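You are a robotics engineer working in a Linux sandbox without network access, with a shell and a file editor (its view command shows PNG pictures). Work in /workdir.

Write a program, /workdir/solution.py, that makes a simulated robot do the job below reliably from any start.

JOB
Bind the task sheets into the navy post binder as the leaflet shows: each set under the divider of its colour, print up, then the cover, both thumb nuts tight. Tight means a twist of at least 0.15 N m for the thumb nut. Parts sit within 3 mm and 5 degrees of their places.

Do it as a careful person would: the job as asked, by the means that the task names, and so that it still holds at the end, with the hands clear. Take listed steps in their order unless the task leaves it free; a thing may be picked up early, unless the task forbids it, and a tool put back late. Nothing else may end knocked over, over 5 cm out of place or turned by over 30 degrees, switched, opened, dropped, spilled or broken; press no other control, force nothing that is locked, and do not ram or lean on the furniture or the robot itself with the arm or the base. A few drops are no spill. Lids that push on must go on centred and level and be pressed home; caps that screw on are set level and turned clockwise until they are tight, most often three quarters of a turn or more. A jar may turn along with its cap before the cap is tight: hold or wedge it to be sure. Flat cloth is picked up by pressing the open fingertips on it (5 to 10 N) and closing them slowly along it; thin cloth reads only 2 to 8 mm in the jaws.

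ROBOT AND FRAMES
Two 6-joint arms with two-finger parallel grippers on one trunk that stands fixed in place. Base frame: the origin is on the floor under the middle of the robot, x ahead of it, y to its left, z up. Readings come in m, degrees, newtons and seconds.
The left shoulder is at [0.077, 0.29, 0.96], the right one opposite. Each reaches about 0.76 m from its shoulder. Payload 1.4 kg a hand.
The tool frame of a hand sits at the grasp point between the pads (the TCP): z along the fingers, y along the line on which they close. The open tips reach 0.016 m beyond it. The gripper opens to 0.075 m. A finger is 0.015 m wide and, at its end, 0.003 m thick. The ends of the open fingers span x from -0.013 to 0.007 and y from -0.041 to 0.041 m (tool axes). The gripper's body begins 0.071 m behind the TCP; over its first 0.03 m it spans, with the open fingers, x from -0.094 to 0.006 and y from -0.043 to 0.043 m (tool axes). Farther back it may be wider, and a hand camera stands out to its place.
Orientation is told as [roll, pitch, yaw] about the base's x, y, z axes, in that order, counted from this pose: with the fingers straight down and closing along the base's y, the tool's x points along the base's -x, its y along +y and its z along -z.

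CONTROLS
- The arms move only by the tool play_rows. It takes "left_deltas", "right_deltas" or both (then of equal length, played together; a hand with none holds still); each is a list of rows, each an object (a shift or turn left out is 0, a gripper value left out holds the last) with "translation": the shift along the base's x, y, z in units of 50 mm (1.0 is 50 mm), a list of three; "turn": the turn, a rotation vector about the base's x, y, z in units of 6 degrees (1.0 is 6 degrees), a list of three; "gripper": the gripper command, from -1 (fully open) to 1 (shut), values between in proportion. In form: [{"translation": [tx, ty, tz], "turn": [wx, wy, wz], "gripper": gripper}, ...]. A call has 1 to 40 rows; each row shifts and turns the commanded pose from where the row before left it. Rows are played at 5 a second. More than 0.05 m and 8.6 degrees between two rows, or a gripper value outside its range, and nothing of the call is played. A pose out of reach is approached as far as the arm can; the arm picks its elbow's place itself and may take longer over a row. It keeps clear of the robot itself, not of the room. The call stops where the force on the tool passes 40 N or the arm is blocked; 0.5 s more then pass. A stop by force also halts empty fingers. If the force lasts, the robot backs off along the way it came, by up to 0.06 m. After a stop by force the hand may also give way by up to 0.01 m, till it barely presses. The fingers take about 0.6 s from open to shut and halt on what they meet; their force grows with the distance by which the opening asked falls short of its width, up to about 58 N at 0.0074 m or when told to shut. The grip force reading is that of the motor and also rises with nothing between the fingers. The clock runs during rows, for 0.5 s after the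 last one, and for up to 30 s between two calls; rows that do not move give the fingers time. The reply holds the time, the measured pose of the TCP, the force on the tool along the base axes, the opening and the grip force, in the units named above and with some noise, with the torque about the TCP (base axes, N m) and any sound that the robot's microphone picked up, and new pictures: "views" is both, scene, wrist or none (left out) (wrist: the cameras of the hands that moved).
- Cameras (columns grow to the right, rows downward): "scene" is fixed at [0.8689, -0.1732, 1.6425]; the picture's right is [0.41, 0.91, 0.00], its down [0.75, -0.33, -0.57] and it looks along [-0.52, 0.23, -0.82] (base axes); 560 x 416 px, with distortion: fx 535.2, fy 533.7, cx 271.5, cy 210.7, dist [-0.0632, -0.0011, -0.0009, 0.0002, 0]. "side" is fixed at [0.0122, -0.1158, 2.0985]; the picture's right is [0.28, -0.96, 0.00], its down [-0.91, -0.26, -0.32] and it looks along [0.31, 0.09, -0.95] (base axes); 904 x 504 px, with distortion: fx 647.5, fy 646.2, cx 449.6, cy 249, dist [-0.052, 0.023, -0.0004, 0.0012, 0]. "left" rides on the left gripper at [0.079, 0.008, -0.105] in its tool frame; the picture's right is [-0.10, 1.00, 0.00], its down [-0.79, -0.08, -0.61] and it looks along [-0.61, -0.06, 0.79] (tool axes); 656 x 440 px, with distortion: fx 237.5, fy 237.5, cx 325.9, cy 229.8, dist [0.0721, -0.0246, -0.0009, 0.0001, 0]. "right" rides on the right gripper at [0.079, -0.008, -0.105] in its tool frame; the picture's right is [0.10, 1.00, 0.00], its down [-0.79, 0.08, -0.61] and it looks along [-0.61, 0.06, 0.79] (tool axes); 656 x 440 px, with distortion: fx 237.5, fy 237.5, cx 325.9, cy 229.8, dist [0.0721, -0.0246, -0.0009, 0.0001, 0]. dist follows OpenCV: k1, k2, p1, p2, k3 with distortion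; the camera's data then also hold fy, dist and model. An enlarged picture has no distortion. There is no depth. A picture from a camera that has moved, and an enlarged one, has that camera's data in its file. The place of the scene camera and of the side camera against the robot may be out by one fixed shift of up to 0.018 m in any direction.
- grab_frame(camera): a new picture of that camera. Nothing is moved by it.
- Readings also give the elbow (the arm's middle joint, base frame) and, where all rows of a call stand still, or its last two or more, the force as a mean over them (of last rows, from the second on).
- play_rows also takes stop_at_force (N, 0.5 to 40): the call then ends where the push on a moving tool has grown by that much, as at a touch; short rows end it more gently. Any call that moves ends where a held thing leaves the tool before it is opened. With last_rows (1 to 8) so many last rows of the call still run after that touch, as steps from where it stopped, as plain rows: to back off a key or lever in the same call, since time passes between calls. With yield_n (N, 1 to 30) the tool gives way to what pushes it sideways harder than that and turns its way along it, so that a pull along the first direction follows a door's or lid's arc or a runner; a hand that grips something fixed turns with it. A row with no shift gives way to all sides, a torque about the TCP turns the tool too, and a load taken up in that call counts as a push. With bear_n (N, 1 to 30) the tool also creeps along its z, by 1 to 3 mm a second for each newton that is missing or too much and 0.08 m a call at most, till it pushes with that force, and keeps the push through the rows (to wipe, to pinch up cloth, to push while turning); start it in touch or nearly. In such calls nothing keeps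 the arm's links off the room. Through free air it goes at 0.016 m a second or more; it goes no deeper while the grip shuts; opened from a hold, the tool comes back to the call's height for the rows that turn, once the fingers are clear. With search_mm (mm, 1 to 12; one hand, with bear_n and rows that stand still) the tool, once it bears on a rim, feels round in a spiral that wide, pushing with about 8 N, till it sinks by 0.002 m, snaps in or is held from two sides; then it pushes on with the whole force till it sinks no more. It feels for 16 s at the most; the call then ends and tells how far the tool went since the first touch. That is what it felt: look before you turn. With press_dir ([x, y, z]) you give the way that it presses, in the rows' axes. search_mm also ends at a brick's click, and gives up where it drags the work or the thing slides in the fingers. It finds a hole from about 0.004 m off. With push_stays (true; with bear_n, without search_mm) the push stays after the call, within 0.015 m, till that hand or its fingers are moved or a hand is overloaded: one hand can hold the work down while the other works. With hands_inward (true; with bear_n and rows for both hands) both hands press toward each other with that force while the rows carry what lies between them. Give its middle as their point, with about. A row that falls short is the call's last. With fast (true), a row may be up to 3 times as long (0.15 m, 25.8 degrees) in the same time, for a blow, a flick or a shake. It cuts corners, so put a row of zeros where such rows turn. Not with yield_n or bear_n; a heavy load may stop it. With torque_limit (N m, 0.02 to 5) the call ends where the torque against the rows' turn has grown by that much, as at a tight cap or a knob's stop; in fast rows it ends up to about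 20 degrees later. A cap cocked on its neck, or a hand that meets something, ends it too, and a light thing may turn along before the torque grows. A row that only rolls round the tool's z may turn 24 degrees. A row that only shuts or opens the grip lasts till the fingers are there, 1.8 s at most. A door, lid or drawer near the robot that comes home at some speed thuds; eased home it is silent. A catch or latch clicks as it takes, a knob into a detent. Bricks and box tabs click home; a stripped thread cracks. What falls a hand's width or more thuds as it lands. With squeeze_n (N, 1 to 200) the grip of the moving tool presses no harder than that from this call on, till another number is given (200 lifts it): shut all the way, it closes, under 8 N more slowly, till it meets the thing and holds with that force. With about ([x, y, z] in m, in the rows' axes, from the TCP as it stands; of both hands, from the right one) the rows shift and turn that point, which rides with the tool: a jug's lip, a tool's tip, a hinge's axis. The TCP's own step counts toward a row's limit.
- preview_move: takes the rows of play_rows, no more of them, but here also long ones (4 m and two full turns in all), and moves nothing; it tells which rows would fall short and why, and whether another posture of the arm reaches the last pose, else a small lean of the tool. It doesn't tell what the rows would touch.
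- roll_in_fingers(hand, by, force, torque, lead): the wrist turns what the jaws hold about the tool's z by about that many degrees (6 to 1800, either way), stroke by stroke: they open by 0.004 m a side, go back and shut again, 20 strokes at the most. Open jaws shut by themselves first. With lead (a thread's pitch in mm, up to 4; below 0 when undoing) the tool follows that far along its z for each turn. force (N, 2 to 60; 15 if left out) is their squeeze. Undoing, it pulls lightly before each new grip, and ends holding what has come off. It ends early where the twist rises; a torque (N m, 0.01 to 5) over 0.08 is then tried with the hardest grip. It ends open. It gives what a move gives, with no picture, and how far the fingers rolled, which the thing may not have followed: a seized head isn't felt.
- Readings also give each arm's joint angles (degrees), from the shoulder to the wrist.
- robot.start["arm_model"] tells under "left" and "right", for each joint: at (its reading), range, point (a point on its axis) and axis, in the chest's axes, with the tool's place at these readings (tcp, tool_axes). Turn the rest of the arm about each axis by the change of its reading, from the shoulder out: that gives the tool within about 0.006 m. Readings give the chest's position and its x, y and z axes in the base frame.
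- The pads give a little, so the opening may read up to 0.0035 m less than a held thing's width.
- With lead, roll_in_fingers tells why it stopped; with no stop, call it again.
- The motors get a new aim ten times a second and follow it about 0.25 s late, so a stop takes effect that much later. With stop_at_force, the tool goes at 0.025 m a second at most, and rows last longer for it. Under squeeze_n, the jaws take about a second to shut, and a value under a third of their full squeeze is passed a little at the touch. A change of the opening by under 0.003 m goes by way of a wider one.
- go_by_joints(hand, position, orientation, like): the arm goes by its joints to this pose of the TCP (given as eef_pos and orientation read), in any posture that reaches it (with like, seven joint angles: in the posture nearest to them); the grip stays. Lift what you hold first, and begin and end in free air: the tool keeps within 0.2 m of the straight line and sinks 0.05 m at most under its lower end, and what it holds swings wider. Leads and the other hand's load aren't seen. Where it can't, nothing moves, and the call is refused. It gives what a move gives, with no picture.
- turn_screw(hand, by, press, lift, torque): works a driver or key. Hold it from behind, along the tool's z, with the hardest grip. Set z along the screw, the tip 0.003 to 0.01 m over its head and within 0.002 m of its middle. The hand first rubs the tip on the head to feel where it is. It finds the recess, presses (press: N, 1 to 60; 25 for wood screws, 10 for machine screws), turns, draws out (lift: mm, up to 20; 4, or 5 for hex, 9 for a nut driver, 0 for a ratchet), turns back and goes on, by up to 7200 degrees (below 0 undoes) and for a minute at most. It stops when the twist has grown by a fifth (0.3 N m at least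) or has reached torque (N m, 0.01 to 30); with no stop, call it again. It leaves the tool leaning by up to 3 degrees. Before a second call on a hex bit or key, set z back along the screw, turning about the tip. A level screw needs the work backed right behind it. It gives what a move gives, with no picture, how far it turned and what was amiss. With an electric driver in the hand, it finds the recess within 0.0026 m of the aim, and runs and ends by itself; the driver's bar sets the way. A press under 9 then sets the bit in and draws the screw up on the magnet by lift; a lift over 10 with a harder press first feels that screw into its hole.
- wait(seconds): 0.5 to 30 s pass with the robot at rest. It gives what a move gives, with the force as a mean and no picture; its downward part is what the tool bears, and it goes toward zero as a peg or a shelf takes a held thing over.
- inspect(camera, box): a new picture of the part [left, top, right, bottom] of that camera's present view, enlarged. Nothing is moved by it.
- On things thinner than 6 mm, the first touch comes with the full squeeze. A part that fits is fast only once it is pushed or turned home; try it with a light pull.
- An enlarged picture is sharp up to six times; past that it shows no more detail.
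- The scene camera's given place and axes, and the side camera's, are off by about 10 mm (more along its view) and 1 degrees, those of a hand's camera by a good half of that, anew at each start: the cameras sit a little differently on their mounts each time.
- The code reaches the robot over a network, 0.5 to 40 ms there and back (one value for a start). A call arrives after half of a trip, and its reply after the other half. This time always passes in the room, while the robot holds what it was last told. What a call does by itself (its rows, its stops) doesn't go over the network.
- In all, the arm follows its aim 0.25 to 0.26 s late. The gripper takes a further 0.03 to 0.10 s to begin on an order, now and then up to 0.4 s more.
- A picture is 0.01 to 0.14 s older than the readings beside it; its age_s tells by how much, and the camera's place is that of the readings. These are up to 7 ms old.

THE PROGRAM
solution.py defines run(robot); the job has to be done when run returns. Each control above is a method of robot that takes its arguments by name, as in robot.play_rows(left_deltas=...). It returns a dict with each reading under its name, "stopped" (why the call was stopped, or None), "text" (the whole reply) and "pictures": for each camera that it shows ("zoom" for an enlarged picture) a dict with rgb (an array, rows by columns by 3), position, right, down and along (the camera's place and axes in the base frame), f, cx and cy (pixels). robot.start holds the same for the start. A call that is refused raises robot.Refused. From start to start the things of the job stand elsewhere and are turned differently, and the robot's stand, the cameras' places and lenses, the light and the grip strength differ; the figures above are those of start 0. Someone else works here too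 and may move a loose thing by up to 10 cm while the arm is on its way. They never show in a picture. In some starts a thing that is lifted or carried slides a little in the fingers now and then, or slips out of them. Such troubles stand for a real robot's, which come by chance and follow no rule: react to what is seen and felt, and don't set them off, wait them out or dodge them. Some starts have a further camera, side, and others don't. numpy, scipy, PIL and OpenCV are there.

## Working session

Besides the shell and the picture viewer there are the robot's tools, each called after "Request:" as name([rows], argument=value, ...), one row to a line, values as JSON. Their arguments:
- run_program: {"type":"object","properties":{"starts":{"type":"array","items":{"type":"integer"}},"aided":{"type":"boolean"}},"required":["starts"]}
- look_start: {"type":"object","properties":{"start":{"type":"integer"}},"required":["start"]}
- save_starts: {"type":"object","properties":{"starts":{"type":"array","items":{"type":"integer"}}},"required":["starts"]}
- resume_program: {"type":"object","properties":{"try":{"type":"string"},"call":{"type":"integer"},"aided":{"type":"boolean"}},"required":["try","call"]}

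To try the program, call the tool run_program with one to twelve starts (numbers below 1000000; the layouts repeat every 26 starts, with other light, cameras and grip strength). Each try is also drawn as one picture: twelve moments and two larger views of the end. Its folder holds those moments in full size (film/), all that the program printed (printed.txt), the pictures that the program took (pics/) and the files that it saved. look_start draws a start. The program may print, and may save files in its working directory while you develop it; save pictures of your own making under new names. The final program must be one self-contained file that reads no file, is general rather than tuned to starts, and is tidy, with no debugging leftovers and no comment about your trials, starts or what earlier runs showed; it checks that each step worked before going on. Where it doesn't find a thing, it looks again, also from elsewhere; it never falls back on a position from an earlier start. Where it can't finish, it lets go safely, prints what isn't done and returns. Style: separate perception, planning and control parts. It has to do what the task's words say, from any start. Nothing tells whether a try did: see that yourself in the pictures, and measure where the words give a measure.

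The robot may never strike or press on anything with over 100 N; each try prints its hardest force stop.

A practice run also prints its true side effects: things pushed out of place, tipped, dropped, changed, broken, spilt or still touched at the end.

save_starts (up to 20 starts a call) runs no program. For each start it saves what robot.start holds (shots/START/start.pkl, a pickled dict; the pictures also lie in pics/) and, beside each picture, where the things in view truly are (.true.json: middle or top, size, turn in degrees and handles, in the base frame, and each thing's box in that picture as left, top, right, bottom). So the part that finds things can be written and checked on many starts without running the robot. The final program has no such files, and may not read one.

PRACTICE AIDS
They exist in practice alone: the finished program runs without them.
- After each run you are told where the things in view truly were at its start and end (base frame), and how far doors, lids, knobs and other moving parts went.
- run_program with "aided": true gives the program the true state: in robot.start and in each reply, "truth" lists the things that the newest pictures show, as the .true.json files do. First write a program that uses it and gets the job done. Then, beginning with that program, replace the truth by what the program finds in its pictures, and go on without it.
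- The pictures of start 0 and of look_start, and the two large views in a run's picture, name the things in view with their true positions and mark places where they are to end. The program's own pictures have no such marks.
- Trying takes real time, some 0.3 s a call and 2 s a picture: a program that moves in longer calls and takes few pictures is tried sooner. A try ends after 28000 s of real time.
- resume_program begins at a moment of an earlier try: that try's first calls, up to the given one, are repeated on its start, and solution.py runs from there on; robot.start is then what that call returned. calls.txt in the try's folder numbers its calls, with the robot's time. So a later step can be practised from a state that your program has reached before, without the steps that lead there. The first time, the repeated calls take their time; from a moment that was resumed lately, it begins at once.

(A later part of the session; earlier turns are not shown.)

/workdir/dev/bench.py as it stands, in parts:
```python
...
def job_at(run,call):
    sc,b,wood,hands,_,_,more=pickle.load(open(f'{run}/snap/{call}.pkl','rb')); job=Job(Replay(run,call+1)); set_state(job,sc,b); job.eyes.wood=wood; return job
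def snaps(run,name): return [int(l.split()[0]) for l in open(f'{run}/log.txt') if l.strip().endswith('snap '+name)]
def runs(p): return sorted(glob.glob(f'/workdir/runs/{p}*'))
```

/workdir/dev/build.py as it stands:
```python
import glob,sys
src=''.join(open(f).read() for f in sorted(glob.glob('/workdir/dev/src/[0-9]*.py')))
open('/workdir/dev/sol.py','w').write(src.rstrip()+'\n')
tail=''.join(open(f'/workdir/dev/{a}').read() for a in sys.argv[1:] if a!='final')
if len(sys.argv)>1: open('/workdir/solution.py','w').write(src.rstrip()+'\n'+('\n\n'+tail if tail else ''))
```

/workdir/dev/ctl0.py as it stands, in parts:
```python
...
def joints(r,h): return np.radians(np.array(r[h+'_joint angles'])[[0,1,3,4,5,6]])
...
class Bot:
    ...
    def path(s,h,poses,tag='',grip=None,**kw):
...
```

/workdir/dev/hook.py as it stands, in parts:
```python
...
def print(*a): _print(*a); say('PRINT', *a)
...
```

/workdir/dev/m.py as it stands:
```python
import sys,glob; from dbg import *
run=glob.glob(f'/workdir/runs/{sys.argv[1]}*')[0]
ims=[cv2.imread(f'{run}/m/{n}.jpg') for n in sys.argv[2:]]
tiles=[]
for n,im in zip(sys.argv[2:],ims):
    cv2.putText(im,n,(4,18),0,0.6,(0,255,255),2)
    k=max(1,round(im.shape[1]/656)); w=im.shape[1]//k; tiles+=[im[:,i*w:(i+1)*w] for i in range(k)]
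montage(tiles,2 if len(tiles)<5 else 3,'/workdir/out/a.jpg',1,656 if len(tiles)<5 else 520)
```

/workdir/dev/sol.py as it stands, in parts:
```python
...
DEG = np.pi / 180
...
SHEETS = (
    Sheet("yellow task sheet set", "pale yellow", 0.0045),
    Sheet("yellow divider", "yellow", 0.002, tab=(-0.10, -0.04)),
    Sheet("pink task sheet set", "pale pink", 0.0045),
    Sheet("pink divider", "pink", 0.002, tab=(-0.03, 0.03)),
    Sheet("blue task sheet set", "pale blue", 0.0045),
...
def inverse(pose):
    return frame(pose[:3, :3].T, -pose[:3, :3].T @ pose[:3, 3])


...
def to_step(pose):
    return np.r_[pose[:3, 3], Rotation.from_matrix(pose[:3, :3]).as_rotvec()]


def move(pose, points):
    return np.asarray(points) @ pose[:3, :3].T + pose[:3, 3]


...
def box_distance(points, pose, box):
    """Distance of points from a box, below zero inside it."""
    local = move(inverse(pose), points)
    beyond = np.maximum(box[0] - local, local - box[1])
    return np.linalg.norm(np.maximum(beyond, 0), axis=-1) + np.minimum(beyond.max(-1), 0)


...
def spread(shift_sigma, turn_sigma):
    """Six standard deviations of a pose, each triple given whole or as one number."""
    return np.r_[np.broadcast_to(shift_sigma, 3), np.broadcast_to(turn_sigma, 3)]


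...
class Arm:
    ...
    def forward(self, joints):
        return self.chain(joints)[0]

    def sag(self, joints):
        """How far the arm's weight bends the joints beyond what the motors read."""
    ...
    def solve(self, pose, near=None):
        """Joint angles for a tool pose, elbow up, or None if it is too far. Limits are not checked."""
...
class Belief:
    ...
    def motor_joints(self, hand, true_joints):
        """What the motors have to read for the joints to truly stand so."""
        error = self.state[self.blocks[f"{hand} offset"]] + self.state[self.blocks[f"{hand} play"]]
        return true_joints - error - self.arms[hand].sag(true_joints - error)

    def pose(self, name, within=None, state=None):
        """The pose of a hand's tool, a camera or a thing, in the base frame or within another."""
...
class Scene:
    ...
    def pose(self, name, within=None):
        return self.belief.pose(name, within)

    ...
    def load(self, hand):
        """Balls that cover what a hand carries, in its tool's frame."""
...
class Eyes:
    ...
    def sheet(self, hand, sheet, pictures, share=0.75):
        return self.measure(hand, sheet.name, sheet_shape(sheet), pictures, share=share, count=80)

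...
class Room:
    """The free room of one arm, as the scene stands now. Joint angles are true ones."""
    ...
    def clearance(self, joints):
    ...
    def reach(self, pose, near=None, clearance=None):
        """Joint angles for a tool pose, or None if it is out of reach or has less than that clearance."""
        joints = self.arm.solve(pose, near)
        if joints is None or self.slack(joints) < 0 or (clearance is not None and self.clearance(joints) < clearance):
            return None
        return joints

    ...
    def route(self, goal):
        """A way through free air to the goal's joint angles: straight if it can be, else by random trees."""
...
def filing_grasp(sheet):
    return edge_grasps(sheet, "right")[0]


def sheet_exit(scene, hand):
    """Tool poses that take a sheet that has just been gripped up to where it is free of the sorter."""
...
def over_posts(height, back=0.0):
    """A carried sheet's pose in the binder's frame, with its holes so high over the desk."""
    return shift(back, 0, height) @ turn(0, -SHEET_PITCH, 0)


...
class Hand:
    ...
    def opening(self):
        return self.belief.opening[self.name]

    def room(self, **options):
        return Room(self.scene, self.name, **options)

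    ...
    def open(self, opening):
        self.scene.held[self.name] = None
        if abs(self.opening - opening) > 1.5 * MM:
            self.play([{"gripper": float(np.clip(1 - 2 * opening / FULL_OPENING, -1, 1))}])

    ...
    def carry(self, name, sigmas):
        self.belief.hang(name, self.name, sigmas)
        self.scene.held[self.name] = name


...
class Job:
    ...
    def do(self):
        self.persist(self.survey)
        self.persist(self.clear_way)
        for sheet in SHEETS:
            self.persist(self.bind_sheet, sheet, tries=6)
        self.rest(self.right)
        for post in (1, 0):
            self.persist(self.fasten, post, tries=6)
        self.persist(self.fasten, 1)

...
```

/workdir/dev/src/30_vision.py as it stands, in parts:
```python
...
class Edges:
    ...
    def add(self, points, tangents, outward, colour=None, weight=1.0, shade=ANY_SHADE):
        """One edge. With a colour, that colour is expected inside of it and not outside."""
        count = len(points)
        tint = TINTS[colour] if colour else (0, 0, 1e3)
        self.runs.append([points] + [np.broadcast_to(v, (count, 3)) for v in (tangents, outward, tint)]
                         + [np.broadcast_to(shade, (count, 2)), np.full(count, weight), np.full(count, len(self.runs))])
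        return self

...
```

```bash
cd /workdir/dev; cat bench.py | head -60; cat src/10_kin.py; cat src/20_est.py
```

```text
from dbg import *
import os, re
import functools
@functools.cache
def pic_files(run):
    calls=[int(l.split()[0]) for l in open(f'{run}/calls.txt') if 'grab_frame' in l or 'inspect' in l]
    files=sorted((f for f in glob.glob(f'{run}/pics/*.png') if not os.path.basename(f).startswith('000_')),key=lambda f:int(os.path.basename(f).split('_')[0]))
    return dict(zip(calls,files))
def pic_data(run,n):
    f=pic_files(run)[n]; d=json.load(open(f[:-4]+'.json')); d['rgb']=cv2.imread(f)[...,::-1].copy(); return f.split('_')[-1][:-4],d
class Replay:
    """Hands out the recorded pictures, from call n on."""
    def __init__(s,run,n=1,start=None): s.run=run; s.n=n; s.start=start or pickle.load(open(f'{run}/snap/start.pkl','rb'))
    def _next(s,**a): k,d=pic_data(s.run,s.n); s.n+=1; return {'pictures':{k:d}}
    grab_frame=inspect=_next
    class Refused(Exception): pass
def set_state(job,sc,b):
    job.belief.__dict__.update({k:v for k,v in b.items() if k!='arms'}); job.scene.__dict__.update({k:v for k,v in sc.items() if k!='belief'}); job.scene.filed=[s for s in SHEETS if s.name in sc['filed']]; job.scene.fallen=[s for s in SHEETS if s.name in sc.get('fallen',())]
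_ss=set_state
def set_state(job,sc,b): _ss(job,sc,b); job.scene.slots=job.scene.slots or dict(zip(SHEET_NAMED,[3,0,1,6,5,2,4]))
def job_at(run,call):
    sc,b,wood,hands,_,_,more=pickle.load(open(f'{run}/snap/{call}.pkl','rb')); job=Job(Replay(run,call+1)); set_state(job,sc,b); job.eyes.wood=wood; return job
def snaps(run,name): return [int(l.split()[0]) for l in open(f'{run}/log.txt') if l.strip().endswith('snap '+name)]
def runs(p): return sorted(glob.glob(f'/workdir/runs/{p}*'))
# =============================================================================================
# Kinematics
# =============================================================================================

FINGERS_DOWN = frame(np.diag([-1.0, 1.0, -1.0]))
MOVING_JOINTS = [0, 1, 3, 4, 5, 6]
FULL_OPENING = 0.075
TIP_Z = 0.016           # the fingertips, along the tool's z
ROLL_AXIS_X = -0.044    # the last joint's axis, along the tool's x
WRIST_Z = -0.185        # where the last two axes meet, along the tool's z
LINK_MASSES = np.array([1.4, 1.0, 0.45, 0.4, 0.7])
JOINT_GIVE = np.array([0.0, 0.055, 0.055, 0.6, 0.9, 0.0]) * DEG   # per N m


def read_pose(reply, hand):
    axes = Rotation.from_euler("xyz", reply[f"{hand}_orientation"], degrees=True).as_matrix()
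    return frame(axes, reply[f"{hand}_eef_pos"]) @ FINGERS_DOWN


def read_joints(reply, hand):
    return np.array(reply[f"{hand}_joint angles"])[MOVING_JOINTS] * DEG


class Arm:
    """The chain of one arm, as robot.start describes it."""

    def __init__(self, start, hand):
        model = start["arm_model"][hand]
        chest = frame(Rotation.from_matrix(np.array(start["chest axes"]).T).as_matrix(), start["chest position"])
        self.zero = np.array(model["at"])[MOVING_JOINTS] * DEG
        self.limits = np.array(model["range"])[MOVING_JOINTS] * DEG
        self.points = move(chest, np.array(model["point"])[MOVING_JOINTS])
        self.axes = unit(np.array(model["axis"])[MOVING_JOINTS]) @ chest[:3, :3].T
        self.tool = chest @ frame(Rotation.from_matrix(np.array(model["tool_axes"]).T).as_matrix(), model["tcp"])
        self.cross = np.array([np.cross(np.eye(3), axis) for axis in self.axes])

    def chain(self, joints):
        """Tool poses, joint points and joint axes for one set of joint angles or many."""
        angle = (np.asarray(joints) - self.zero)[..., None, None]
        steps = np.zeros(angle.shape[:-2] + (4, 4))
        turns = np.eye(3) + np.sin(angle) * self.cross + (1 - np.cos(angle)) * (self.cross @ self.cross)
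        steps[..., :3, :3] = turns
        steps[..., :3, 3] = self.points - (turns @ self.points[..., None])[..., 0]
        steps[..., 3, 3] = 1
        for i in range(1, 6):
            steps[..., i, :, :] = steps[..., i - 1, :, :] @ steps[..., i, :, :]
        points = (steps[..., :3, :3] @ self.points[..., None])[..., 0] + steps[..., :3, 3]
        axes = (steps[..., :3, :3] @ self.axes[..., None])[..., 0]
        return steps[..., 5, :, :] @ self.tool, points, axes

    def forward(self, joints):
        return self.chain(joints)[0]

    def sag(self, joints):
        """How far the arm's weight bends the joints beyond what the motors read."""
        tool, points, axes = self.chain(joints)
        centres = np.array([(points[1] + points[2]) / 2, (points[2] + points[3]) / 2, points[4], points[5],
                            move(tool, [ROLL_AXIS_X, 0, -0.11])])
        lever = centres[None] - points[:, None]
        torque = 9.81 * LINK_MASSES * (lever[..., 0] * axes[:, 1:2] - lever[..., 1] * axes[:, 0:1])
        return JOINT_GIVE * np.triu(torque, -1).sum(1)

    def slack(self, joints, margin):
        """The least distance of a joint from its limits, less a margin."""
        return (np.minimum(joints - self.limits[:, 0], self.limits[:, 1] - joints) - margin).min(-1)

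    def solve(self, pose, near=None):
        """Joint angles for a tool pose, elbow up, or None if it is too far. Limits are not checked."""
        joints = self._first_guess(pose) if near is None else np.array(near, float)
        for _ in range(25):
            tool, points, axes = self.chain(joints)
            twist = cv2.Rodrigues(pose[:3, :3] @ tool[:3, :3].T)[0].ravel()
            error = np.r_[pose[:3, 3] - tool[:3, 3], 0.2 * twist]
            if np.linalg.norm(error) < 2e-5:
                return joints
            jacobian = np.vstack([np.cross(axes, tool[:3, 3] - points).T, 0.2 * axes.T])
            step = np.linalg.solve(jacobian.T @ jacobian + 1e-5 * np.eye(6), jacobian.T @ error)
            joints = joints + step * min(1.0, 0.4 / np.abs(step).max())
        return None

    def _first_guess(self, pose):
        """Face the wrist point, then set the three wrist joints one after the other."""
        def angle(a, b, axis):
            return np.arctan2(np.cross(a, b) @ axis, a @ b - (a @ axis) * (b @ axis))

        wrist = [ROLL_AXIS_X, 0, WRIST_Z]
        joints = np.r_[self.zero[0], np.array([50, 90, 0, 90, 0]) * DEG]
        joints[0] += angle(move(self.tool, wrist) - self.points[0], move(pose, wrist) - self.points[0], self.axes[0])
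        for joint, column in ((3, 2), (4, 2), (5, 0)):
            tool, _, axes = self.chain(joints)
            joints[joint] += angle(tool[:3, column], pose[:3, column], axes[joint])
        return joints


@functools.lru_cache
def hand_balls(opening):
    """Balls (x, y, z, radius) that cover the gripper, in the tool's frame; the camera is apart."""
    balls = [(ROLL_AXIS_X, 0, z, 0.031) for z in (-0.115, -0.14, -0.165, -0.19)]
    balls += [(x, y, -0.086, 0.015) for x in (-0.082, -0.057, -0.032, -0.007) for y in (-0.031, 0, 0.031)]
    for side in (-1, 1):
        for z, thickness, width in ((0.014, 0.004, 0.014), (0.005, 0.006, 0.021), (-0.005, 0.010, 0.028),
                                    (-0.017, 0.015, 0.036), (-0.032, 0.021, 0.046), (-0.048, 0.028, 0.06),
                                    (-0.062, 0.032, 0.085)):
            radius = thickness / 2
            for x in np.linspace(0.005 - radius, min(0.005 - radius, 0.005 - width + radius), 3):
                balls.append((x, side * (opening / 2 + radius), z, radius))
    return np.array(balls)


CAMERA_BALLS = np.array([(0.086, 0, -0.114, 0.022), (0.05, 0, -0.125, 0.012), (0.015, 0, -0.135, 0.012)])


def sheet_balls(box, pose):
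    points = grid(np.linspace(box[0][0], box[1][0], 8), np.linspace(box[0][1], box[1][1], 10), [0.0])
    return np.c_[move(pose, points), np.full(len(points), 3 * MM)]


def arm_balls(arm, joints, opening, load=None, camera=True):
    """Centres and radii of balls that cover an arm, and a load given in its tool's frame."""
    tool, points, axes = arm.chain(joints)
    local = np.vstack([hand_balls(opening)] + [CAMERA_BALLS] * camera + ([] if load is None else [load]))
    centres = local[:, :3] @ np.swapaxes(tool[..., :3, :3], -1, -2) + tool[..., None, :3, 3]
    shoulder, elbow, wrist, motor = (points[..., i, :] for i in (1, 2, 3, 4))
    along = unit(wrist - elbow)
    bend = elbow + 0.06 * np.cross(along, axes[..., 2, :])
    links = [(shoulder + (elbow - shoulder) * s, 0.04) for s in (0.25, 0.45, 0.65, 0.85)]
    links += [(elbow, 0.05), (bend, 0.045), (wrist, 0.042), ((wrist + motor) / 2, 0.035)]
    links += [(bend + (wrist - bend) * s, 0.034) for s in (0.2, 0.36, 0.52, 0.68, 0.84)]
    joint = tool[..., :3, :3] @ np.array([ROLL_AXIS_X, 0, WRIST_Z]) + tool[..., :3, 3]
    links += [(joint + unit(motor - joint) * 0.055, 0.042)]
    return (np.concatenate([np.stack([c for c, _ in links], -2), centres], -2),
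            np.r_[[r for _, r in links], local[:, 3]])


# =============================================================================================
# Estimation
# =============================================================================================

ON_DESK = spread((0.0, 0.0, 0.2 * MM), (0.1 * DEG, 0.1 * DEG, 0.0))
IN_SLOT = spread((0.5 * MM, 1 * MM, 1 * MM), (0.1 * DEG, 0.7 * DEG, 0.1 * DEG))
ON_POSTS = spread((0.7 * MM, 0.7 * MM, 0.3 * MM), (0.15 * DEG, 0.15 * DEG, 0.5 * DEG))
MOUNT_ERROR = spread((3.7 * MM, 3.7 * MM, 7 * MM), 0.4 * DEG)
STAND_ERROR = spread(12 * MM, 0.8 * DEG)
JOINT_OFFSET = np.array([1.3, 1.0, 1.2, 2.2, 2.2, 2.2]) * DEG
JOINT_PLAY = np.array([0.2, 0.2, 0.25, 0.4, 0.4, 0.4]) * DEG


def lying(shift_sigma, yaw_sigma):
    """Standard deviations of the pose of a thing that lies on the desk."""
    return ON_DESK + spread((shift_sigma, shift_sigma, 0), (0, 0, yaw_sigma))


class Belief:
    """Where the hands, their cameras and the things truly are: one Kalman filter.

    Each arm has fixed joint offsets and a play that changes as it moves. Cameras and things are
    frames that hang on a hand, on another thing or on the base, each with six unknowns.
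    """

    def __init__(self, start):
        self.arms = {hand: Arm(start, hand) for hand in HANDS}
        self.joints, self.sag, self.opening, self.blocks, self.frames = {}, {}, {}, {}, {}
        self.state, self.covariance = np.zeros(0), np.zeros((0, 0))
        for hand in HANDS:
            self._reset(f"{hand} offset", JOINT_OFFSET)
            self._reset(f"{hand} play", JOINT_PLAY)
        for camera, seen in start["pictures"].items():
            pose = frame(Rotation.from_matrix(np.c_[seen["right"], seen["down"], seen["along"]]).as_matrix(),
                         seen["position"])
            if camera in HANDS:
                self.place(f"{camera} camera", inverse(read_pose(start, camera)) @ pose, MOUNT_ERROR, camera)
            else:
                self.place(f"{camera} camera", pose, STAND_ERROR)
        self.take_readings(start)

    def _reset(self, name, sigmas):
        if name not in self.blocks:
            self.blocks[name] = slice(len(self.state), len(self.state) + 6)
            self.state, self.covariance = np.pad(self.state, (0, 6)), np.pad(self.covariance, (0, 6))
        block = self.blocks[name]
        self.state[block] = self.covariance[block, :] = self.covariance[:, block] = 0
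        self.loosen(name, sigmas)

    def saved(self):
        return self.state.copy(), self.covariance.copy(), self.frames.copy()

    def restore(self, saved):
        self.state, self.covariance, self.frames = (part.copy() for part in saved)

    def loosen(self, name, sigmas):
        block = self.blocks[name]
        self.covariance[block, block] += np.diag(np.square(sigmas))

    def slacken(self, name, step):
        """Let a frame be in doubt by one step, either way."""
        block = self.blocks[name]
        self.covariance[block, block] += np.outer(step, step)

    def place(self, name, pose, sigmas, parent=None):
        """Start a frame afresh, at a pose relative to its parent."""
        self._reset(name, sigmas)
        self.frames[name] = parent, pose

    def hang(self, name, parent, sigmas):
        """Make a frame ride on another parent from now on, where it stands."""
        self.place(name, self.pose(name, parent), sigmas, parent)

    def take_readings(self, reply):
        for hand, arm in self.arms.items():
            self.opening[hand] = reply[f"{hand}_opening"]
            joints = arm.solve(read_pose(reply, hand), read_joints(reply, hand))
            joints = read_joints(reply, hand) if joints is None else joints
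            travel = np.abs(joints - self.joints.get(hand, joints + np.pi)).max()
            if travel < 0.08 * DEG:
                continue
            self.joints[hand], self.sag[hand] = joints, arm.sag(joints)
            kept = np.exp(-0.02 - travel / (25 * DEG))
            block = self.blocks[f"{hand} play"]
            self.state[block] *= kept
            self.covariance[block, :] *= kept
            self.covariance[:, block] *= kept
            self.loosen(f"{hand} play", JOINT_PLAY * np.sqrt(1 - kept ** 2))

    def true_joints(self, hand, state=None):
        state = self.state if state is None else state
        return (self.joints[hand] + self.sag[hand]
                + state[self.blocks[f"{hand} offset"]] + state[self.blocks[f"{hand} play"]])

    def motor_joints(self, hand, true_joints):
        """What the motors have to read for the joints to truly stand so."""
        error = self.state[self.blocks[f"{hand} offset"]] + self.state[self.blocks[f"{hand} play"]]
        return true_joints - error - self.arms[hand].sag(true_joints - error)

    def pose(self, name, within=None, state=None):
        """The pose of a hand's tool, a camera or a thing, in the base frame or within another."""
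        state = self.state if state is None else state
        if name in self.arms:
            pose = self.arms[name].forward(self.true_joints(name, state))
        else:
            parent, pose = self.frames[name]
            pose = pose @ to_pose(state[self.blocks[name]])
            if parent:
                pose = self.pose(parent, None, state) @ pose
        return inverse(self.pose(within, None, state)) @ pose if within else pose

    def _lineage(self, name):
        if name in self.arms:
            return {f"{name} offset", f"{name} play"}
        return {name} | self._lineage(self.frames[name][0]) if name else set()

    def _jacobian(self, name, within, state):
        back = inverse(self.pose(name, within, state))
        jacobian = np.zeros((6, len(state)))
        for block in self._lineage(name) ^ self._lineage(within):
            for i in range(self.blocks[block].start, self.blocks[block].stop):
                nudged = state.copy()
                nudged[i] += 1e-5
                change = back @ self.pose(name, within, nudged)
                jacobian[:, i] = np.r_[change[:3, 3], change[2, 1], change[0, 2], change[1, 0]] / 1e-5
        return jacobian

    def doubt(self, name, within=None):
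        """Covariance of pose(name, within), in the axes of the named frame."""
        jacobian = self._jacobian(name, within, self.state)
        return jacobian @ self.covariance @ jacobian.T

    def observe(self, name, within, pose, information):
        """Take in a measured relative pose, with its information matrix."""
        floor = np.diag(spread(0.1 * MM, 0.04 * DEG) ** 2)
        information = information @ np.linalg.inv(np.eye(6) + floor @ information)
        values, vectors = np.linalg.eigh((information + information.T) / 2)
        root = np.sqrt(np.maximum(values, 0))[:, None] * vectors.T
        state = self.state
        for _ in range(3):
            jacobian = root @ self._jacobian(name, within, state)
            miss = root @ to_step(inverse(self.pose(name, within, state)) @ pose) + jacobian @ (state - self.state)
            gain = self.covariance @ jacobian.T @ np.linalg.inv(jacobian @ self.covariance @ jacobian.T + np.eye(6))
            state = self.state + gain @ miss
        self.state = state
        self.covariance -= gain @ jacobian @ self.covariance
        self.covariance = (self.covariance + self.covariance.T) / 2


class Scene:
    """The belief, the state of the job and the solids that follow from both."""

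    def __init__(self, start):
        self.belief = Belief(start)
        self.filed = list(SHEETS)            # sheets in the sorter
        self.slots = {}                      # for a sheet's name, the slot in which it has been seen
        self.fallen = []                     # sheets that have been seen lying elsewhere
        self.bound = 0                       # sheets in the binder
        self.nuts = []                       # names of the nuts found
        self.screwed = {}                    # for the index of a post, the nut that is on it
        self.held = dict.fromkeys(HANDS)     # name of what each hand carries
        self.front, self.back = 0.2, 0.5     # x of the desk's near edge and of the things at its rear
        self.clutter = 1.5                   # y up to which small things stand at the rear
        self.setbacks = 0                    # of the present step
        self.rng = np.random.default_rng(0)

    def whim(self):
        """Noise for the merit of a choice, so that a step that has failed is tried in another way."""
        return 0.25 * min(self.setbacks, 2) * self.rng.normal()

    def pose(self, name, within=None):
        return self.belief.pose(name, within)

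    def knows(self, name):
        return name in self.belief.frames

    def filing(self):
        """The sheets in the sorter, each with its pose there; any sheets as long as they are not told apart."""
        if not self.slots:
            return [(ANY_SHEET, ANY_SHEET.in_sorter(slot)) for slot in range(len(SLOTS))]
        return [(sheet, sheet.in_sorter(self.slots[sheet.name])) for sheet in self.filed]

    def loose_nuts(self):
        return [name for name in self.nuts if name not in self.screwed.values()]

    def support(self, point):
        """The height of the level surface under a point."""
        for name in ("binder", "sorter"):
            if self.knows(name):
                low, high = self.boxes(name)[0]
                local = move(inverse(self.pose(name)), point)
                if ((low < local) & (local < high))[:2].all():
                    return DESK_Z + high[2]
        return DESK_Z

    def boxes(self, name):
        """The boxes that make up a thing, in its own frame."""
        if name == "sorter":
            return [SORTER_BASE, SORTER_WALLS]
        if name == "binder":
            return [(PLATE[0], np.r_[PLATE[1][:2], stack_top(self.bound)])] + [POST_BOX + post for post in POSTS]
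        if name in self.nuts:
            return [NUT_BOX]
        return SHEET_NAMED[name].boxes

    def solids(self, without=()):
        """Poses and boxes of the furniture and of the things that no hand carries."""
        room = [("desk", np.eye(4), [[0.1, -1, 0], [1.5, 1.5, DESK_Z]]), ("room", np.eye(4), TRUNK),
                ("room", shift(self.back, 0, DESK_Z) @ turn(0, LEAFLET_LEAN, 0), [[0, -1, 0], [0.1, 1.5, 0.2]]),
                ("room", np.eye(4), [[self.back + 0.05, -1, 0], [1.5, 1.5, LEAFLET_TOP]]),
                ("room", np.eye(4), [[self.back, -1, 0], [1.5, self.clutter, CLUTTER_TOP]])]
        if not self.knows("sorter"):
            room.append(("room", np.eye(4), [[0.25, -0.4, 0], [1.5, 0.3, 0.93]]))
        names = ["sorter", "binder"] + [sheet.name for sheet in self.filed + self.fallen] + self.nuts
        names = [name for name in names if self.knows(name) and name not in (*without, *self.held.values())]
        return ([(pose, np.array(box, float)) for name, pose, box in room if name not in without]
                + [(self.pose(name), box) for name in names for box in self.boxes(name)])

    def load(self, hand):
        """Balls that cover what a hand carries, in its tool's frame."""
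        name = self.held[hand]
        if name is None:
            return None
        if name in self.nuts:
            return np.array([np.r_[self.pose(name, hand)[:3, 3], NUT_RADIUS]])
        return sheet_balls(self.boxes(name)[0], self.pose(name, hand))

    def balls(self, hand, camera=True, load=True):
        belief = self.belief
        return arm_balls(belief.arms[hand], belief.true_joints(hand), belief.opening[hand],
                         self.load(hand) if load else None, camera)
```

```bash
cd /workdir/dev; export OMP_NUM_THREADS=1 OPENBLAS_NUM_THREADS=1; python3 build.py; cat > t29.py <<'EOF'
from bench import *
run='/workdir/runs/039_start161'
for c in sorted(int(os.path.basename(f)[:-4]) for f in glob.glob(run+'/snap/[0-9]*.pkl')):
    sc,b,wood,hands,_,_,more=pickle.load(open(f'{run}/snap/{c}.pkl','rb')); job=job_at(run,c)
    arm=job.belief.arms['right']; q=job.belief.joints['right']
    print(c,'q',(q/DEG).round(1),'lead',((hands['right']-q)/DEG).round(1),'cart',((arm.forward(hands['right'])-arm.forward(q))[:3,3]*1e3).round(1),'tcp',arm.forward(q)[:3,3].round(3), 'front/back',round(job.scene.front,3),round(job.scene.back,3))
EOF
python3 t29.py; ls /workdir/runs/039_start161/film; ls /workdir/runs/039_start161/m | head -200 | tr '\n' ' '
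```

```text
29 q [  0.4  20.1  76.1  74.3  83.7 -40.2] lead [-0.1  0.4 -0.6  0.5 -0.4 -0.2] cart [0.3 0.  0.2] tcp [ 0.43 -0.31  1.  ] front/back 0.315 0.635
86 q [ 59.4  64.6  90.2 -57.5 107.2  86.4] lead [-0.   0.1 -0.3  0.3 -0.  -0.1] cart [ 0.6  0.7 -0.5] tcp [0.4  0.27 0.84] front/back 0.315 0.635
116 q [ 59.3  65.7  90.3 -59.5 108.2  86.6] lead [ 0.2  0.  -0.2  0.4  0.2  0.2] cart [-0.9  1.  -0.4] tcp [0.41 0.26 0.84] front/back 0.315 0.635
148 q [ 58.7  66.1  89.7 -60.2 105.4  86.5] lead [ 0.  -0.4 -0.   0.6 -0.   0.2] cart [0.2 0.6 1.9] tcp [0.41 0.26 0.84] front/back 0.315 0.635
157 q [ 32.7  17.4  84.2  55.6 112.8  32.7] lead [ 0.1 -0.6 -0.3  1.7  2.   0.1] cart [-3.  -7.5  5.3] tcp [ 0.43 -0.12  0.99] front/back 0.315 0.635
164 q [  2.    9.3 152.6 -73.1  38.7  91.7] lead [-2.3 -5.9  0.1  8.8 -2.1 -3. ] cart [ -5.1 -11.2   7.9] tcp [ 0.39 -0.13  1.01] front/back 0.315 0.635
167 q [ 14.5  -5.5 117.    3.9  39.7  93.2] lead [-1.4 -0.  -4.   8.6 -1.5 -4. ] cart [-2.8 -8.3  6.8] tcp [ 0.39 -0.05  1.13] front/back 0.315 0.635
170 q [ 14.6  -5.7 117.    3.9  39.7  93.3] lead [-1.4  0.2 -4.1  8.6 -1.5 -4.2] cart [-2.2 -8.2  5.7] tcp [ 0.39 -0.05  1.13] front/back 0.315 0.635
178 q [  8.4  -5.4 113.8  12.1  33.5  87.8] lead [-1.8  0.4 -4.2  9.7 -1.1 -6. ] cart [ -3.6 -10.5   3.8] tcp [ 0.39 -0.09  1.14] front/back 0.315 0.635
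179 q [-36.9 -12.  103.1  71.1  71.2 -38.5] lead [-0.7 -0.7 -0.4 -0.3  1.6 -0.9] cart [-2.9 -8.2  4.4] tcp [ 0.28 -0.43  1.03] front/back 0.315 0.635
193 q [ 58.1  63.9  83.3 -48.  104.8  81.9] lead [-0.2 -3.5  2.7  2.7  0.8  0. ] cart [ 0.7 -8.5  8.7] tcp [0.42 0.28 0.86] front/back 0.315 0.635
216 q [ 58.3  65.   92.1 -61.  105.9  86.6] lead [-0.1 -3.5  3.6  2.7  0.3  0.5] cart [-2.8 -8.9  3.4] tcp [0.41 0.26 0.84] front/back 0.315 0.635
222 q [ 20.4   5.6  98.5  50.5 102.   22.7] lead [ 0.  -0.7 -0.4  1.9  2.5  0.1] cart [-3.9 -8.9  5.1] tcp [ 0.41 -0.19  0.99] front/back 0.315 0.635
256 q [ 59.2  65.8  91.6 -62.  106.9  87. ] lead [-0.1 -4.1  3.5  3.5  0.3  0.6] cart [-2.  -8.   6.5] tcp [0.4  0.26 0.84] front/back 0.315 0.635
258 q [  8.7  -2.2 115.6  39.7  97.8  16. ] lead [ 0.1 -0.4 -0.4  1.5  2.7 -0.6] cart [-3.5 -8.3  3.1] tcp [ 0.39 -0.26  0.95] front/back 0.315 0.635
285 q [ 59.   65.6  91.4 -61.4 106.5  86.7] lead [-0.2 -3.8  3.6  3.   0.1  0.4] cart [-2.2 -8.6  5.1] tcp [0.4  0.26 0.84] front/back 0.315 0.635
287 q [ 19.1   3.3 105.6  45.4 102.7  24.8] lead [-0.2 -0.4 -1.4  3.   2.4 -0.5] cart [ -3.6 -10.5   7.3] tcp [ 0.4  -0.2   0.97] front/back 0.315 0.635
320 q [-35.4 -16.4 111.1  64.4  72.9 -32.2] lead [-0.5 -0.9 -0.5  0.1  1.5 -0.4] cart [-3.  -6.1  5.4] tcp [ 0.28 -0.42  1.02] front/back 0.315 0.635
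00_0s.png
01_19s.png
02_45s.png
03_72s.png
04_98s.png
05_134s.png
06_160s.png
07_200s.png
08_256s.png
09_322s.png
10_398s.png
11_468s.png
1.jpg 10.jpg 100.jpg 101.jpg 102.jpg 103.jpg 104.jpg 105.jpg 106.jpg 107.jpg 108.jpg 109.jpg 11.jpg 110.jpg 12.jpg 12.pkl 13.jpg 14.jpg 15.jpg 16.jpg 17.jpg 18.jpg 19.jpg 2.jpg 20.jpg 21.jpg 22.jpg 23.jpg 24.jpg 25.jpg 26.jpg 27.jpg 27.pkl 28.jpg 29.jpg 3.jpg 30.jpg 31.jpg 32.jpg 33.jpg 34.jpg 35.jpg 36.jpg 37.jpg 38.jpg 39.jpg 4.jpg 40.jpg 41.jpg 42.jpg 43.jpg 44.jpg 45.jpg 46.jpg 47.jpg 48.jpg 49.jpg 5.jpg 50.jpg 51.jpg 52.jpg 53.jpg 54.jpg 55.jpg 55.pkl 56.jpg 56.pkl 57.jpg 58.jpg 59.jpg 59.pkl 6.jpg 60.jpg 61.jpg 62.jpg 63.jpg 64.jpg 65.jpg 66.jpg 67.jpg 68.jpg 69.jpg 7.jpg 70.jpg 71.jpg 72.jpg 73.jpg 74.jpg 75.jpg 76.jpg 76.pkl 77.jpg 78.jpg 79.jpg 8.jpg 80.jpg 81.jpg 82.jpg 83.jpg 84.jpg 85.jpg 86.jpg 87.jpg 88.jpg 89.jpg 9.jpg 90.jpg 91.jpg 92.jpg 93.jpg 94.jpg 95.jpg 96.jpg 97.jpg 98.jpg 99.jpg 
```

```bash
cd /workdir/dev; export OMP_NUM_THREADS=1 OPENBLAS_NUM_THREADS=1; cat > t30.py <<'EOF'
from bench import *
import sys
def put(job,hand,pose):
    b=job.belief; q=b.arms[hand].solve(pose); m=b.motor_joints(hand,q); b.joints[hand]=m; b.sag[hand]=b.arms[hand].sag(m)
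out={}
for run in runs('039')+runs('038'):
    seen=set(); row=[]
    for c in snaps(run,'bind_sheet'):
        job=job_at(run,c); sc=job.scene
        if sc.bound in seen or SHEETS[sc.bound] not in sc.filed: continue
        seen.add(sc.bound); sheet=SHEETS[sc.bound]
        put(job,'right',sc.pose(sheet.name)@filing_grasp(sheet)); job.belief.opening['right']=sheet.thickness
        job.right.carry(sheet.name,spread(1e-3,1e-2)); sc.filed.remove(sheet); z0=sc.pose('right')[2,3]
        way=sheet_exit(sc,'right'); room=Room(sc,'right',alone=True)
        load=move(way[-1],room.load[:,:3]); cl=min(box_distance(load,*s).min() for s in room.solids)
        row.append(f"{len(way)}:{(way[-1][2,3]-z0)*100:3.0f}/{cl*1e3:3.0f}")
    print(run[-12:],' '.join(row))
EOF
python3 t30.py
```

```text
039_start157 2: 20/ 37 2: 20/ 59 2: 20/ 50 2:  8/ 30 2:  8/ 29 2: 20/ 64 2:  8/ 34
039_start158 2: 20/ 43 2: 20/ 59 2: 20/ 49 2:  8/ 30 2:  8/ 29 2: 20/ 67 2:  8/ 34
039_start159 2: 20/ 43 2: 20/ 59 2: 20/ 49 2:  8/ 30 2:  8/ 29 2: 20/ 67 2:  8/ 34
039_start160 2: 20/ 43 2: 20/ 59 2: 20/ 49 2:  8/ 30 2:  8/ 29 2: 20/ 67 2:  8/ 34
039_start161 2: 20/ 43 2: 20/ 59 2: 20/ 49 2:  8/ 30 2:  8/ 29 2: 20/ 67 2:  8/ 34
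039_start162 2: 20/ 43 2: 20/ 59 2: 20/ 49 2:  8/ 30 2:  8/ 29 2: 20/ 67 2:  8/ 31
039_start163 2: 20/ 43 2: 20/ 59 2: 20/ 49 2:  8/ 30 2:  8/ 29 2: 20/ 67 2:  8/ 34
039_start165 2: 20/ 43 2: 20/ 59 2: 20/ 49 2:  8/ 30 2:  8/ 29 2: 20/ 67 2:  8/ 34
039_start166 2: 20/ 37 2: 20/ 59 2: 20/ 53 2:  8/ 30 2:  8/ 29 2: 20/ 64 2:  8/ 34
039_start167 2: 20/ 43 2: 20/ 59 2: 20/ 50 2:  8/ 30 2:  8/ 29 2: 20/ 68 2:  8/ 34
039_start170 2: 20/ 43 2: 20/ 59 2: 20/ 50 2:  8/ 30 2:  8/ 29 2: 20/ 68 2:  8/ 34
039_start171 2: 20/ 42 2: 20/ 59 2: 20/ 49 2:  8/ 30 2:  8/ 29 2: 20/ 67 2:  8/ 34
038_start148 2: 20/ 42 2: 20/ 59 2: 20/ 49 2:  8/ 30 2:  8/ 29 2: 20/ 67 2:  8/ 34
038_start149 2: 20/ 42 2: 20/ 59 2: 20/ 49 2:  8/ 30 2:  8/ 29 2: 20/ 67 2:  8/ 34
038_start150 2: 20/ 36 2: 20/ 59 2: 20/ 53 2:  8/ 30 2:  8/ 29 2: 20/ 63 2:  8/ 34
038_start151 2: 20/ 43 2: 20/ 59 2: 20/ 50 2:  8/ 29 2:  8/ 29 2: 20/ 67 2:  8/ 34
038_start152 2: 20/ 42 2: 20/ 59 2: 20/ 49 2:  8/ 30 2:  8/ 29 2: 20/ 67 2:  8/ 32
038_start153 2: 20/ 43 2: 20/ 59 2: 20/ 49 2:  8/ 29 2:  8/ 29 2: 20/ 67 2:  8/ 34
038_start154 2: 20/ 43 2: 20/ 59 2: 20/ 50 2:  8/ 29 2:  8/ 29 2: 20/ 67 2:  8/ 34
038_start155 2: 20/ 42 2: 20/ 59 2: 20/ 49 2:  8/ 30 2:  8/ 29 2: 20/ 67 2:  8/ 34
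038_start156 2: 20/ 42 2: 20/ 59 2: 20/ 49 2:  8/ 30 2:  8/ 29 2: 20/ 67 2:  8/ 34
038_start164 2: 20/ 42 2: 20/ 59 2: 20/ 49 2:  8/ 30 2:  8/ 29 2: 20/ 67 2:  8/ 34
038_start168 2: 20/ 36 2: 20/ 59 2: 20/ 49 2:  8/ 30 2:  8/ 29 2: 20/ 63 2:  8/ 34
038_start169 2: 20/ 37 2: 20/ 59 2: 20/ 49 2:  8/ 30 2:  8/ 29 2: 20/ 64 2:  8/ 34
```

```bash
cd /workdir/dev; export OMP_NUM_THREADS=1 OPENBLAS_NUM_THREADS=1; grep -n " m5[2-9] \| m6[0-4] " /workdir/runs/039_start161/log.txt | cut -c1-160; cat > t31.py <<'EOF'
from bench import *
def put(job,hand,pose):
    b=job.belief; q=b.arms[hand].solve(pose); m=b.motor_joints(hand,q); b.joints[hand]=m; b.sag[hand]=b.arms[hand].sag(m)
run='/workdir/runs/039_start161'
job=job_at(run,148); sc=job.scene; sheet=SHEETS[3]
print('sorter',to_step(sc.pose('sorter')).round(3))
put(job,'right',sc.pose(sheet.name)@filing_grasp(sheet)); job.belief.opening['right']=sheet.thickness
job.right.carry(sheet.name,spread(1e-3,1e-2)); sc.filed.remove(sheet)
way=sheet_exit(sc,'right'); put(job,'right',way[-1]); room=job.right.room()
goal=room.reach(sc.pose("binder") @ over_posts(0.065, 0.035) @ sc.pose("right", sheet.name))
path=room.route(goal)
print((path/DEG).round(1))
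for a,b in list(zip(path,path[1:]))[:3]:
    for q in np.linspace(a,b,6)[:-1]:
        T=room.arm.forward(q); load=move(inverse(sc.pose('sorter'))@T,room.load[:,:3]); low=load[load[:,2].argmin()]
        print('tcp',T[:3,3].round(3),'low',(low*1e3).round(),'clear',round(room.clearance(q)*1e3,1), 'motor tcp',room.arm.forward(job.belief.motor_joints('right',q))[:3,3].round(3))
j=job_at(run,157); print('157',j.scene.pose('right')[:3,3].round(3), to_step(j.scene.pose(sheet.name,'right')).round(3))
j=job_at(run,164); print('164',to_step(inverse(filing_grasp(sheet))@j.scene.pose('right',sheet.name)).round(3))
for c in (148,222,287): j=job_at(run,c); print(c,'sorter',to_step(j.scene.pose('sorter')).round(3),(j.belief.state[j.belief.blocks['right offset']]/DEG).round(1))
EOF
python3 t31.py; python3 m.py 039_start161 52 53 54
```

```text
193: 151  207.9    m52 right sorter: True 0.75 0.71 1050 d [-4.3 -0.8  1.6 -0.3  0.7  0.1]
194: 151  207.9    m53 right pink divider: True 0.77 0.76 292 d [ 0.3  1.1  0.1 -0.1 -0.   0.1]
208: 160  225.1    m54 left pink divider: True 0.98 0.96 455 d [-25.1 -23.4  -2.5   0.2   0.2   5.8]
209: 160  225.1    m55 left pink task sheet set: False 0.00 0.00 0 d [0. 0. 0. 0. 0. 0.]
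210: 160  225.1    m56 left binder: False 0.56 0.43 25 d [ 0.1  0.1  0.   0.  -0.   0. ]
214: 162  230.6      m57 left pink task sheet set: True 1.00 1.00 240 d [-2.8 -0.2 -0.4  0.   0.   2.2]
215: 162  230.6      m58 left binder: True 1.00 0.95 179 d [-0.2 -0.1 -0.2 -0.   0.1  0.1]
216: 163  230.6      m59 left pink task sheet set: False 0.79 0.79 241 d [11.5 -2.7 -0.4  0.1 -0.3  2.2]
217: 163  230.6      m60 left binder: True 0.86 0.85 173 d [ 3.  -5.2 -0.1 -0.   0.   2.3]
218: 164  230.6      m61 left pink task sheet set: True 1.00 1.00 322 d [-0.3 -0.3  0.8 -0.1  0.1  0.1]
219: 164  230.6      m62 left binder: True 0.92 0.91 392 d [ 0.1  0.2  0.2  0.   0.  -0. ]
235: 170  244.2     m63 left pink task sheet set: True 1.00 1.00 320 d [-4.2 -2.9  1.2 -0.4  0.5  0.2]
236: 170  244.2     m64 left binder: True 0.95 0.93 386 d [-0.   0.1  0.   0.1  0.1 -0. ]
sorter [ 0.46 -0.23  0.75  0.    0.   -0.11]
[[ 25.   12.4  93.1  48.3 105.   27.7]
 [ 35.   18.9  92.9  38.8 101.9  39.1]
 [ 44.5  25.2  94.8  20.6 101.4  58.3]
 [ 47.6  34.9  93.3   0.2  96.4  71.7]
 [ 55.2  54.3  87.9 -31.8  98.   82.4]
 [ 59.3  68.1  85.8 -56.6 105.5  87.9]]
tcp [ 0.43 -0.15  0.98] low [105.  71.  86.] clear 27.0 motor tcp [ 0.43 -0.15  0.98]
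tcp [ 0.43 -0.13  0.97] low [-105.   95.   80.] clear 29.9 motor tcp [ 0.43 -0.14  0.97]
tcp [ 0.43 -0.11  0.96] low [-107.  120.   73.] clear 44.7 motor tcp [ 0.43 -0.12  0.96]
tcp [ 0.43 -0.09  0.96] low [-110.  145.   67.] clear 56.9 motor tcp [ 0.43 -0.09  0.96]
tcp [ 0.43 -0.07  0.95] low [-114.  169.   62.] clear 45.6 motor tcp [ 0.43 -0.07  0.95]
tcp [ 0.43 -0.05  0.95] low [-120.  193.   56.] clear 40.0 motor tcp [ 0.43 -0.05  0.95]
tcp [ 0.43 -0.03  0.94] low [-119.  226.   52.] clear 45.4 motor tcp [ 0.43 -0.03  0.94]
tcp [ 0.43 -0.01  0.94] low [-119.  258.   49.] clear 45.9 motor tcp [ 0.43 -0.01  0.94]
tcp [0.43 0.02 0.93] low [-120.  289.   47.] clear 44.0 motor tcp [0.43 0.01 0.93]
tcp [0.43 0.04 0.93] low [-124.  321.   46.] clear 43.5 motor tcp [0.43 0.04 0.93]
tcp [0.42 0.06 0.93] low [-129.  352.   47.] clear 44.2 motor tcp [0.42 0.06 0.93]
tcp [0.43 0.08 0.92] low [-126.  379.   48.] clear 45.5 motor tcp [0.43 0.08 0.92]
tcp [0.43 0.1  0.92] low [-124.  406.   51.] clear 47.9 motor tcp [0.43 0.1  0.92]
tcp [0.43 0.11 0.92] low [ 86. 407.  53.] clear 50.0 motor tcp [0.43 0.11 0.92]
tcp [0.43 0.13 0.91] low [ 86. 430.  54.] clear 51.2 motor tcp [0.44 0.13 0.91]
157 [ 0.43 -0.11  0.99] [ 0.03 -0.    0.13 -0.92  1.58  1.58]
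164 [-0.01  0.   -0.02  0.01 -0.08 -0.  ]
148 sorter [ 0.46 -0.23  0.75  0.    0.   -0.11] [-0.2 -0.1 -1.   0.1 -1.1  1.2]
222 sorter [ 0.46 -0.21  0.75 -0.   -0.   -0.17] [ 0.2 -0.1 -0.9 -0.  -1.   1.5]
287 sorter [ 0.46 -0.21  0.75 -0.    0.   -0.16] [ 0.2  0.  -1.1 -0.  -1.   1.4]
```

View /workdir/out/a.jpg

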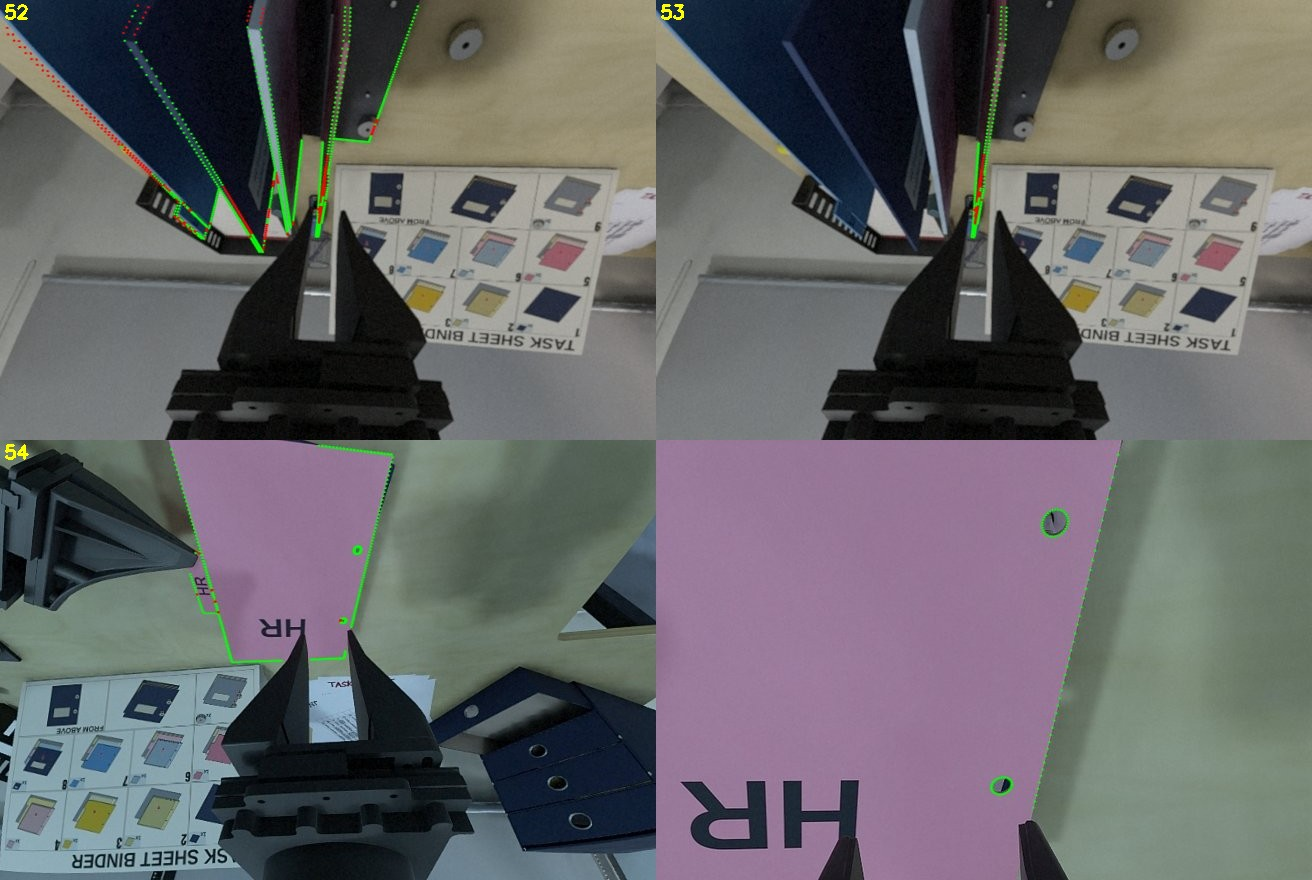

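```bash
cd /workdir/dev; export OMP_NUM_THREADS=1 OPENBLAS_NUM_THREADS=1; cat > t32.py <<'EOF'
import glob,re,numpy as np
rows=[]
for run in sorted(sum((glob.glob(f'/workdir/runs/{p}_*') for p in ('019','020','027','032','038','039')),[])):
    want=None
    for l in open(run+'/log.txt'):
        m=re.search(r'> take_sheet (.*)',l)
        if m: want=m.group(1).strip()
        if 'slipped' in l: want=None
        m=re.search(r' m(\d+) left (.*?): (True|False) .* d \[(.*)\]',l)
        if m and m.group(2)==want:
            d=np.array(m.group(4).split(),float)
            if m.group(3)=='True':
                drop=-d[0]+abs(np.radians(d[5]))*105
                rows.append((drop,run[-12:],want,m.group(1),d)); want=None
            else: print('fail',run[-12:],want,m.group(1))
rows.sort(key=lambda r:-r[0]); print(len(rows))
for r in rows[:22]: print(round(r[0],1),*r[1:])
print(np.percentile([r[0] for r in rows],[50,80,90,95,98]))
EOF
python3 t32.py
```

```text
fail 020_start113 blue divider 67
fail 020_start113 blue divider 68
fail 020_start113 blue divider 69
fail 020_start113 blue divider 70
fail 020_start119 yellow task sheet set 23
fail 020_start119 yellow task sheet set 24
fail 020_start119 yellow task sheet set 25
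fail 020_start119 yellow task sheet set 26
fail 020_start119 yellow task sheet set 27
fail 020_start119 yellow task sheet set 28
fail 020_start119 yellow task sheet set 29
fail 020_start119 yellow task sheet set 30
fail 020_start119 yellow task sheet set 31
fail 020_start119 yellow task sheet set 32
fail 020_start119 yellow task sheet set 33
fail 020_start119 yellow task sheet set 34
fail 020_start119 yellow task sheet set 35
fail 020_start119 yellow task sheet set 36
fail 020_start119 yellow task sheet set 37
fail 020_start119 yellow task sheet set 38
fail 020_start119 yellow task sheet set 39
fail 020_start119 yellow task sheet set 40
463
58.1 020_start113 blue divider 71 [-24.7 -56.1  -5.4   2.7  -5.9  18.2]
36.5 020_start117 blue divider 61 [-20.4 -15.3  -1.4   0.2   0.    8.8]
36.4 027_start131 pink divider 45 [-16.4 -24.8  -3.6   0.3  -0.5  10.9]
35.7 039_start161 pink divider 54 [-25.1 -23.4  -2.5   0.2   0.2   5.8]
32.2 032_start144 yellow divider 28 [-17.  -16.9  -4.9   0.4  -0.6   8.3]
29.0 020_start112 blue divider 61 [-10.3 -16.3  -1.7   0.5  -0.   10.2]
28.1 020_start116 blue divider 61 [-15.5 -15.9  -1.3  -0.3   0.5   6.9]
26.2 027_start128 blue divider 61 [-13.2 -17.   -3.3   0.3  -0.1   7.1]
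26.0 038_start153 yellow divider 31 [-15.9 -15.7  -5.4   0.4  -0.1   5.5]
25.6 019_start105 pink divider 45 [-13.1 -20.3  -1.8   0.2   0.5   6.8]
24.5 032_start147 yellow divider 28 [-11.1 -22.1  -3.4   0.3   0.5   7.3]
24.1 027_start128 yellow task sheet set 21 [ -4.3 -29.4  -4.8  -0.3  -0.3  10.8]
24.0 038_start151 yellow divider 31 [-19.6 -10.6  -5.4  -0.2  -1.3   2.4]
23.4 032_start147 navy binder cover 63 [ -7.5 -21.8  -3.4  -0.    0.3   8.7]
22.0 038_start149 yellow divider 31 [ -9.5 -13.1  -6.7   0.9   0.    6.8]
21.1 027_start127 yellow divider 29 [-12.3 -12.5  -3.7   0.2   0.2   4.8]
18.8 020_start113 yellow task sheet set 27 [-17.9  -2.9  -7.    0.2  -0.3   0.5]
18.0 019_start111 yellow task sheet set 21 [-17.3 -12.3 -13.4   0.1  -0.6   0.4]
17.7 039_start165 navy binder cover 94 [ -6.7 -10.5  -4.1   0.6  -0.2   6. ]
17.5 032_start141 blue divider 59 [ -3.6 -11.2  -0.3   0.1   0.1   7.6]
16.8 032_start141 pink task sheet set 35 [-15.5  -1.1   1.3  -0.4   0.6  -0.7]
16.7 038_start150 yellow divider 30 [ -5.7 -10.3  -0.2   0.4   0.3   6. ]
[ 0.83303829  4.23294977  9.17109097 15.15933614 25.30156234]
```

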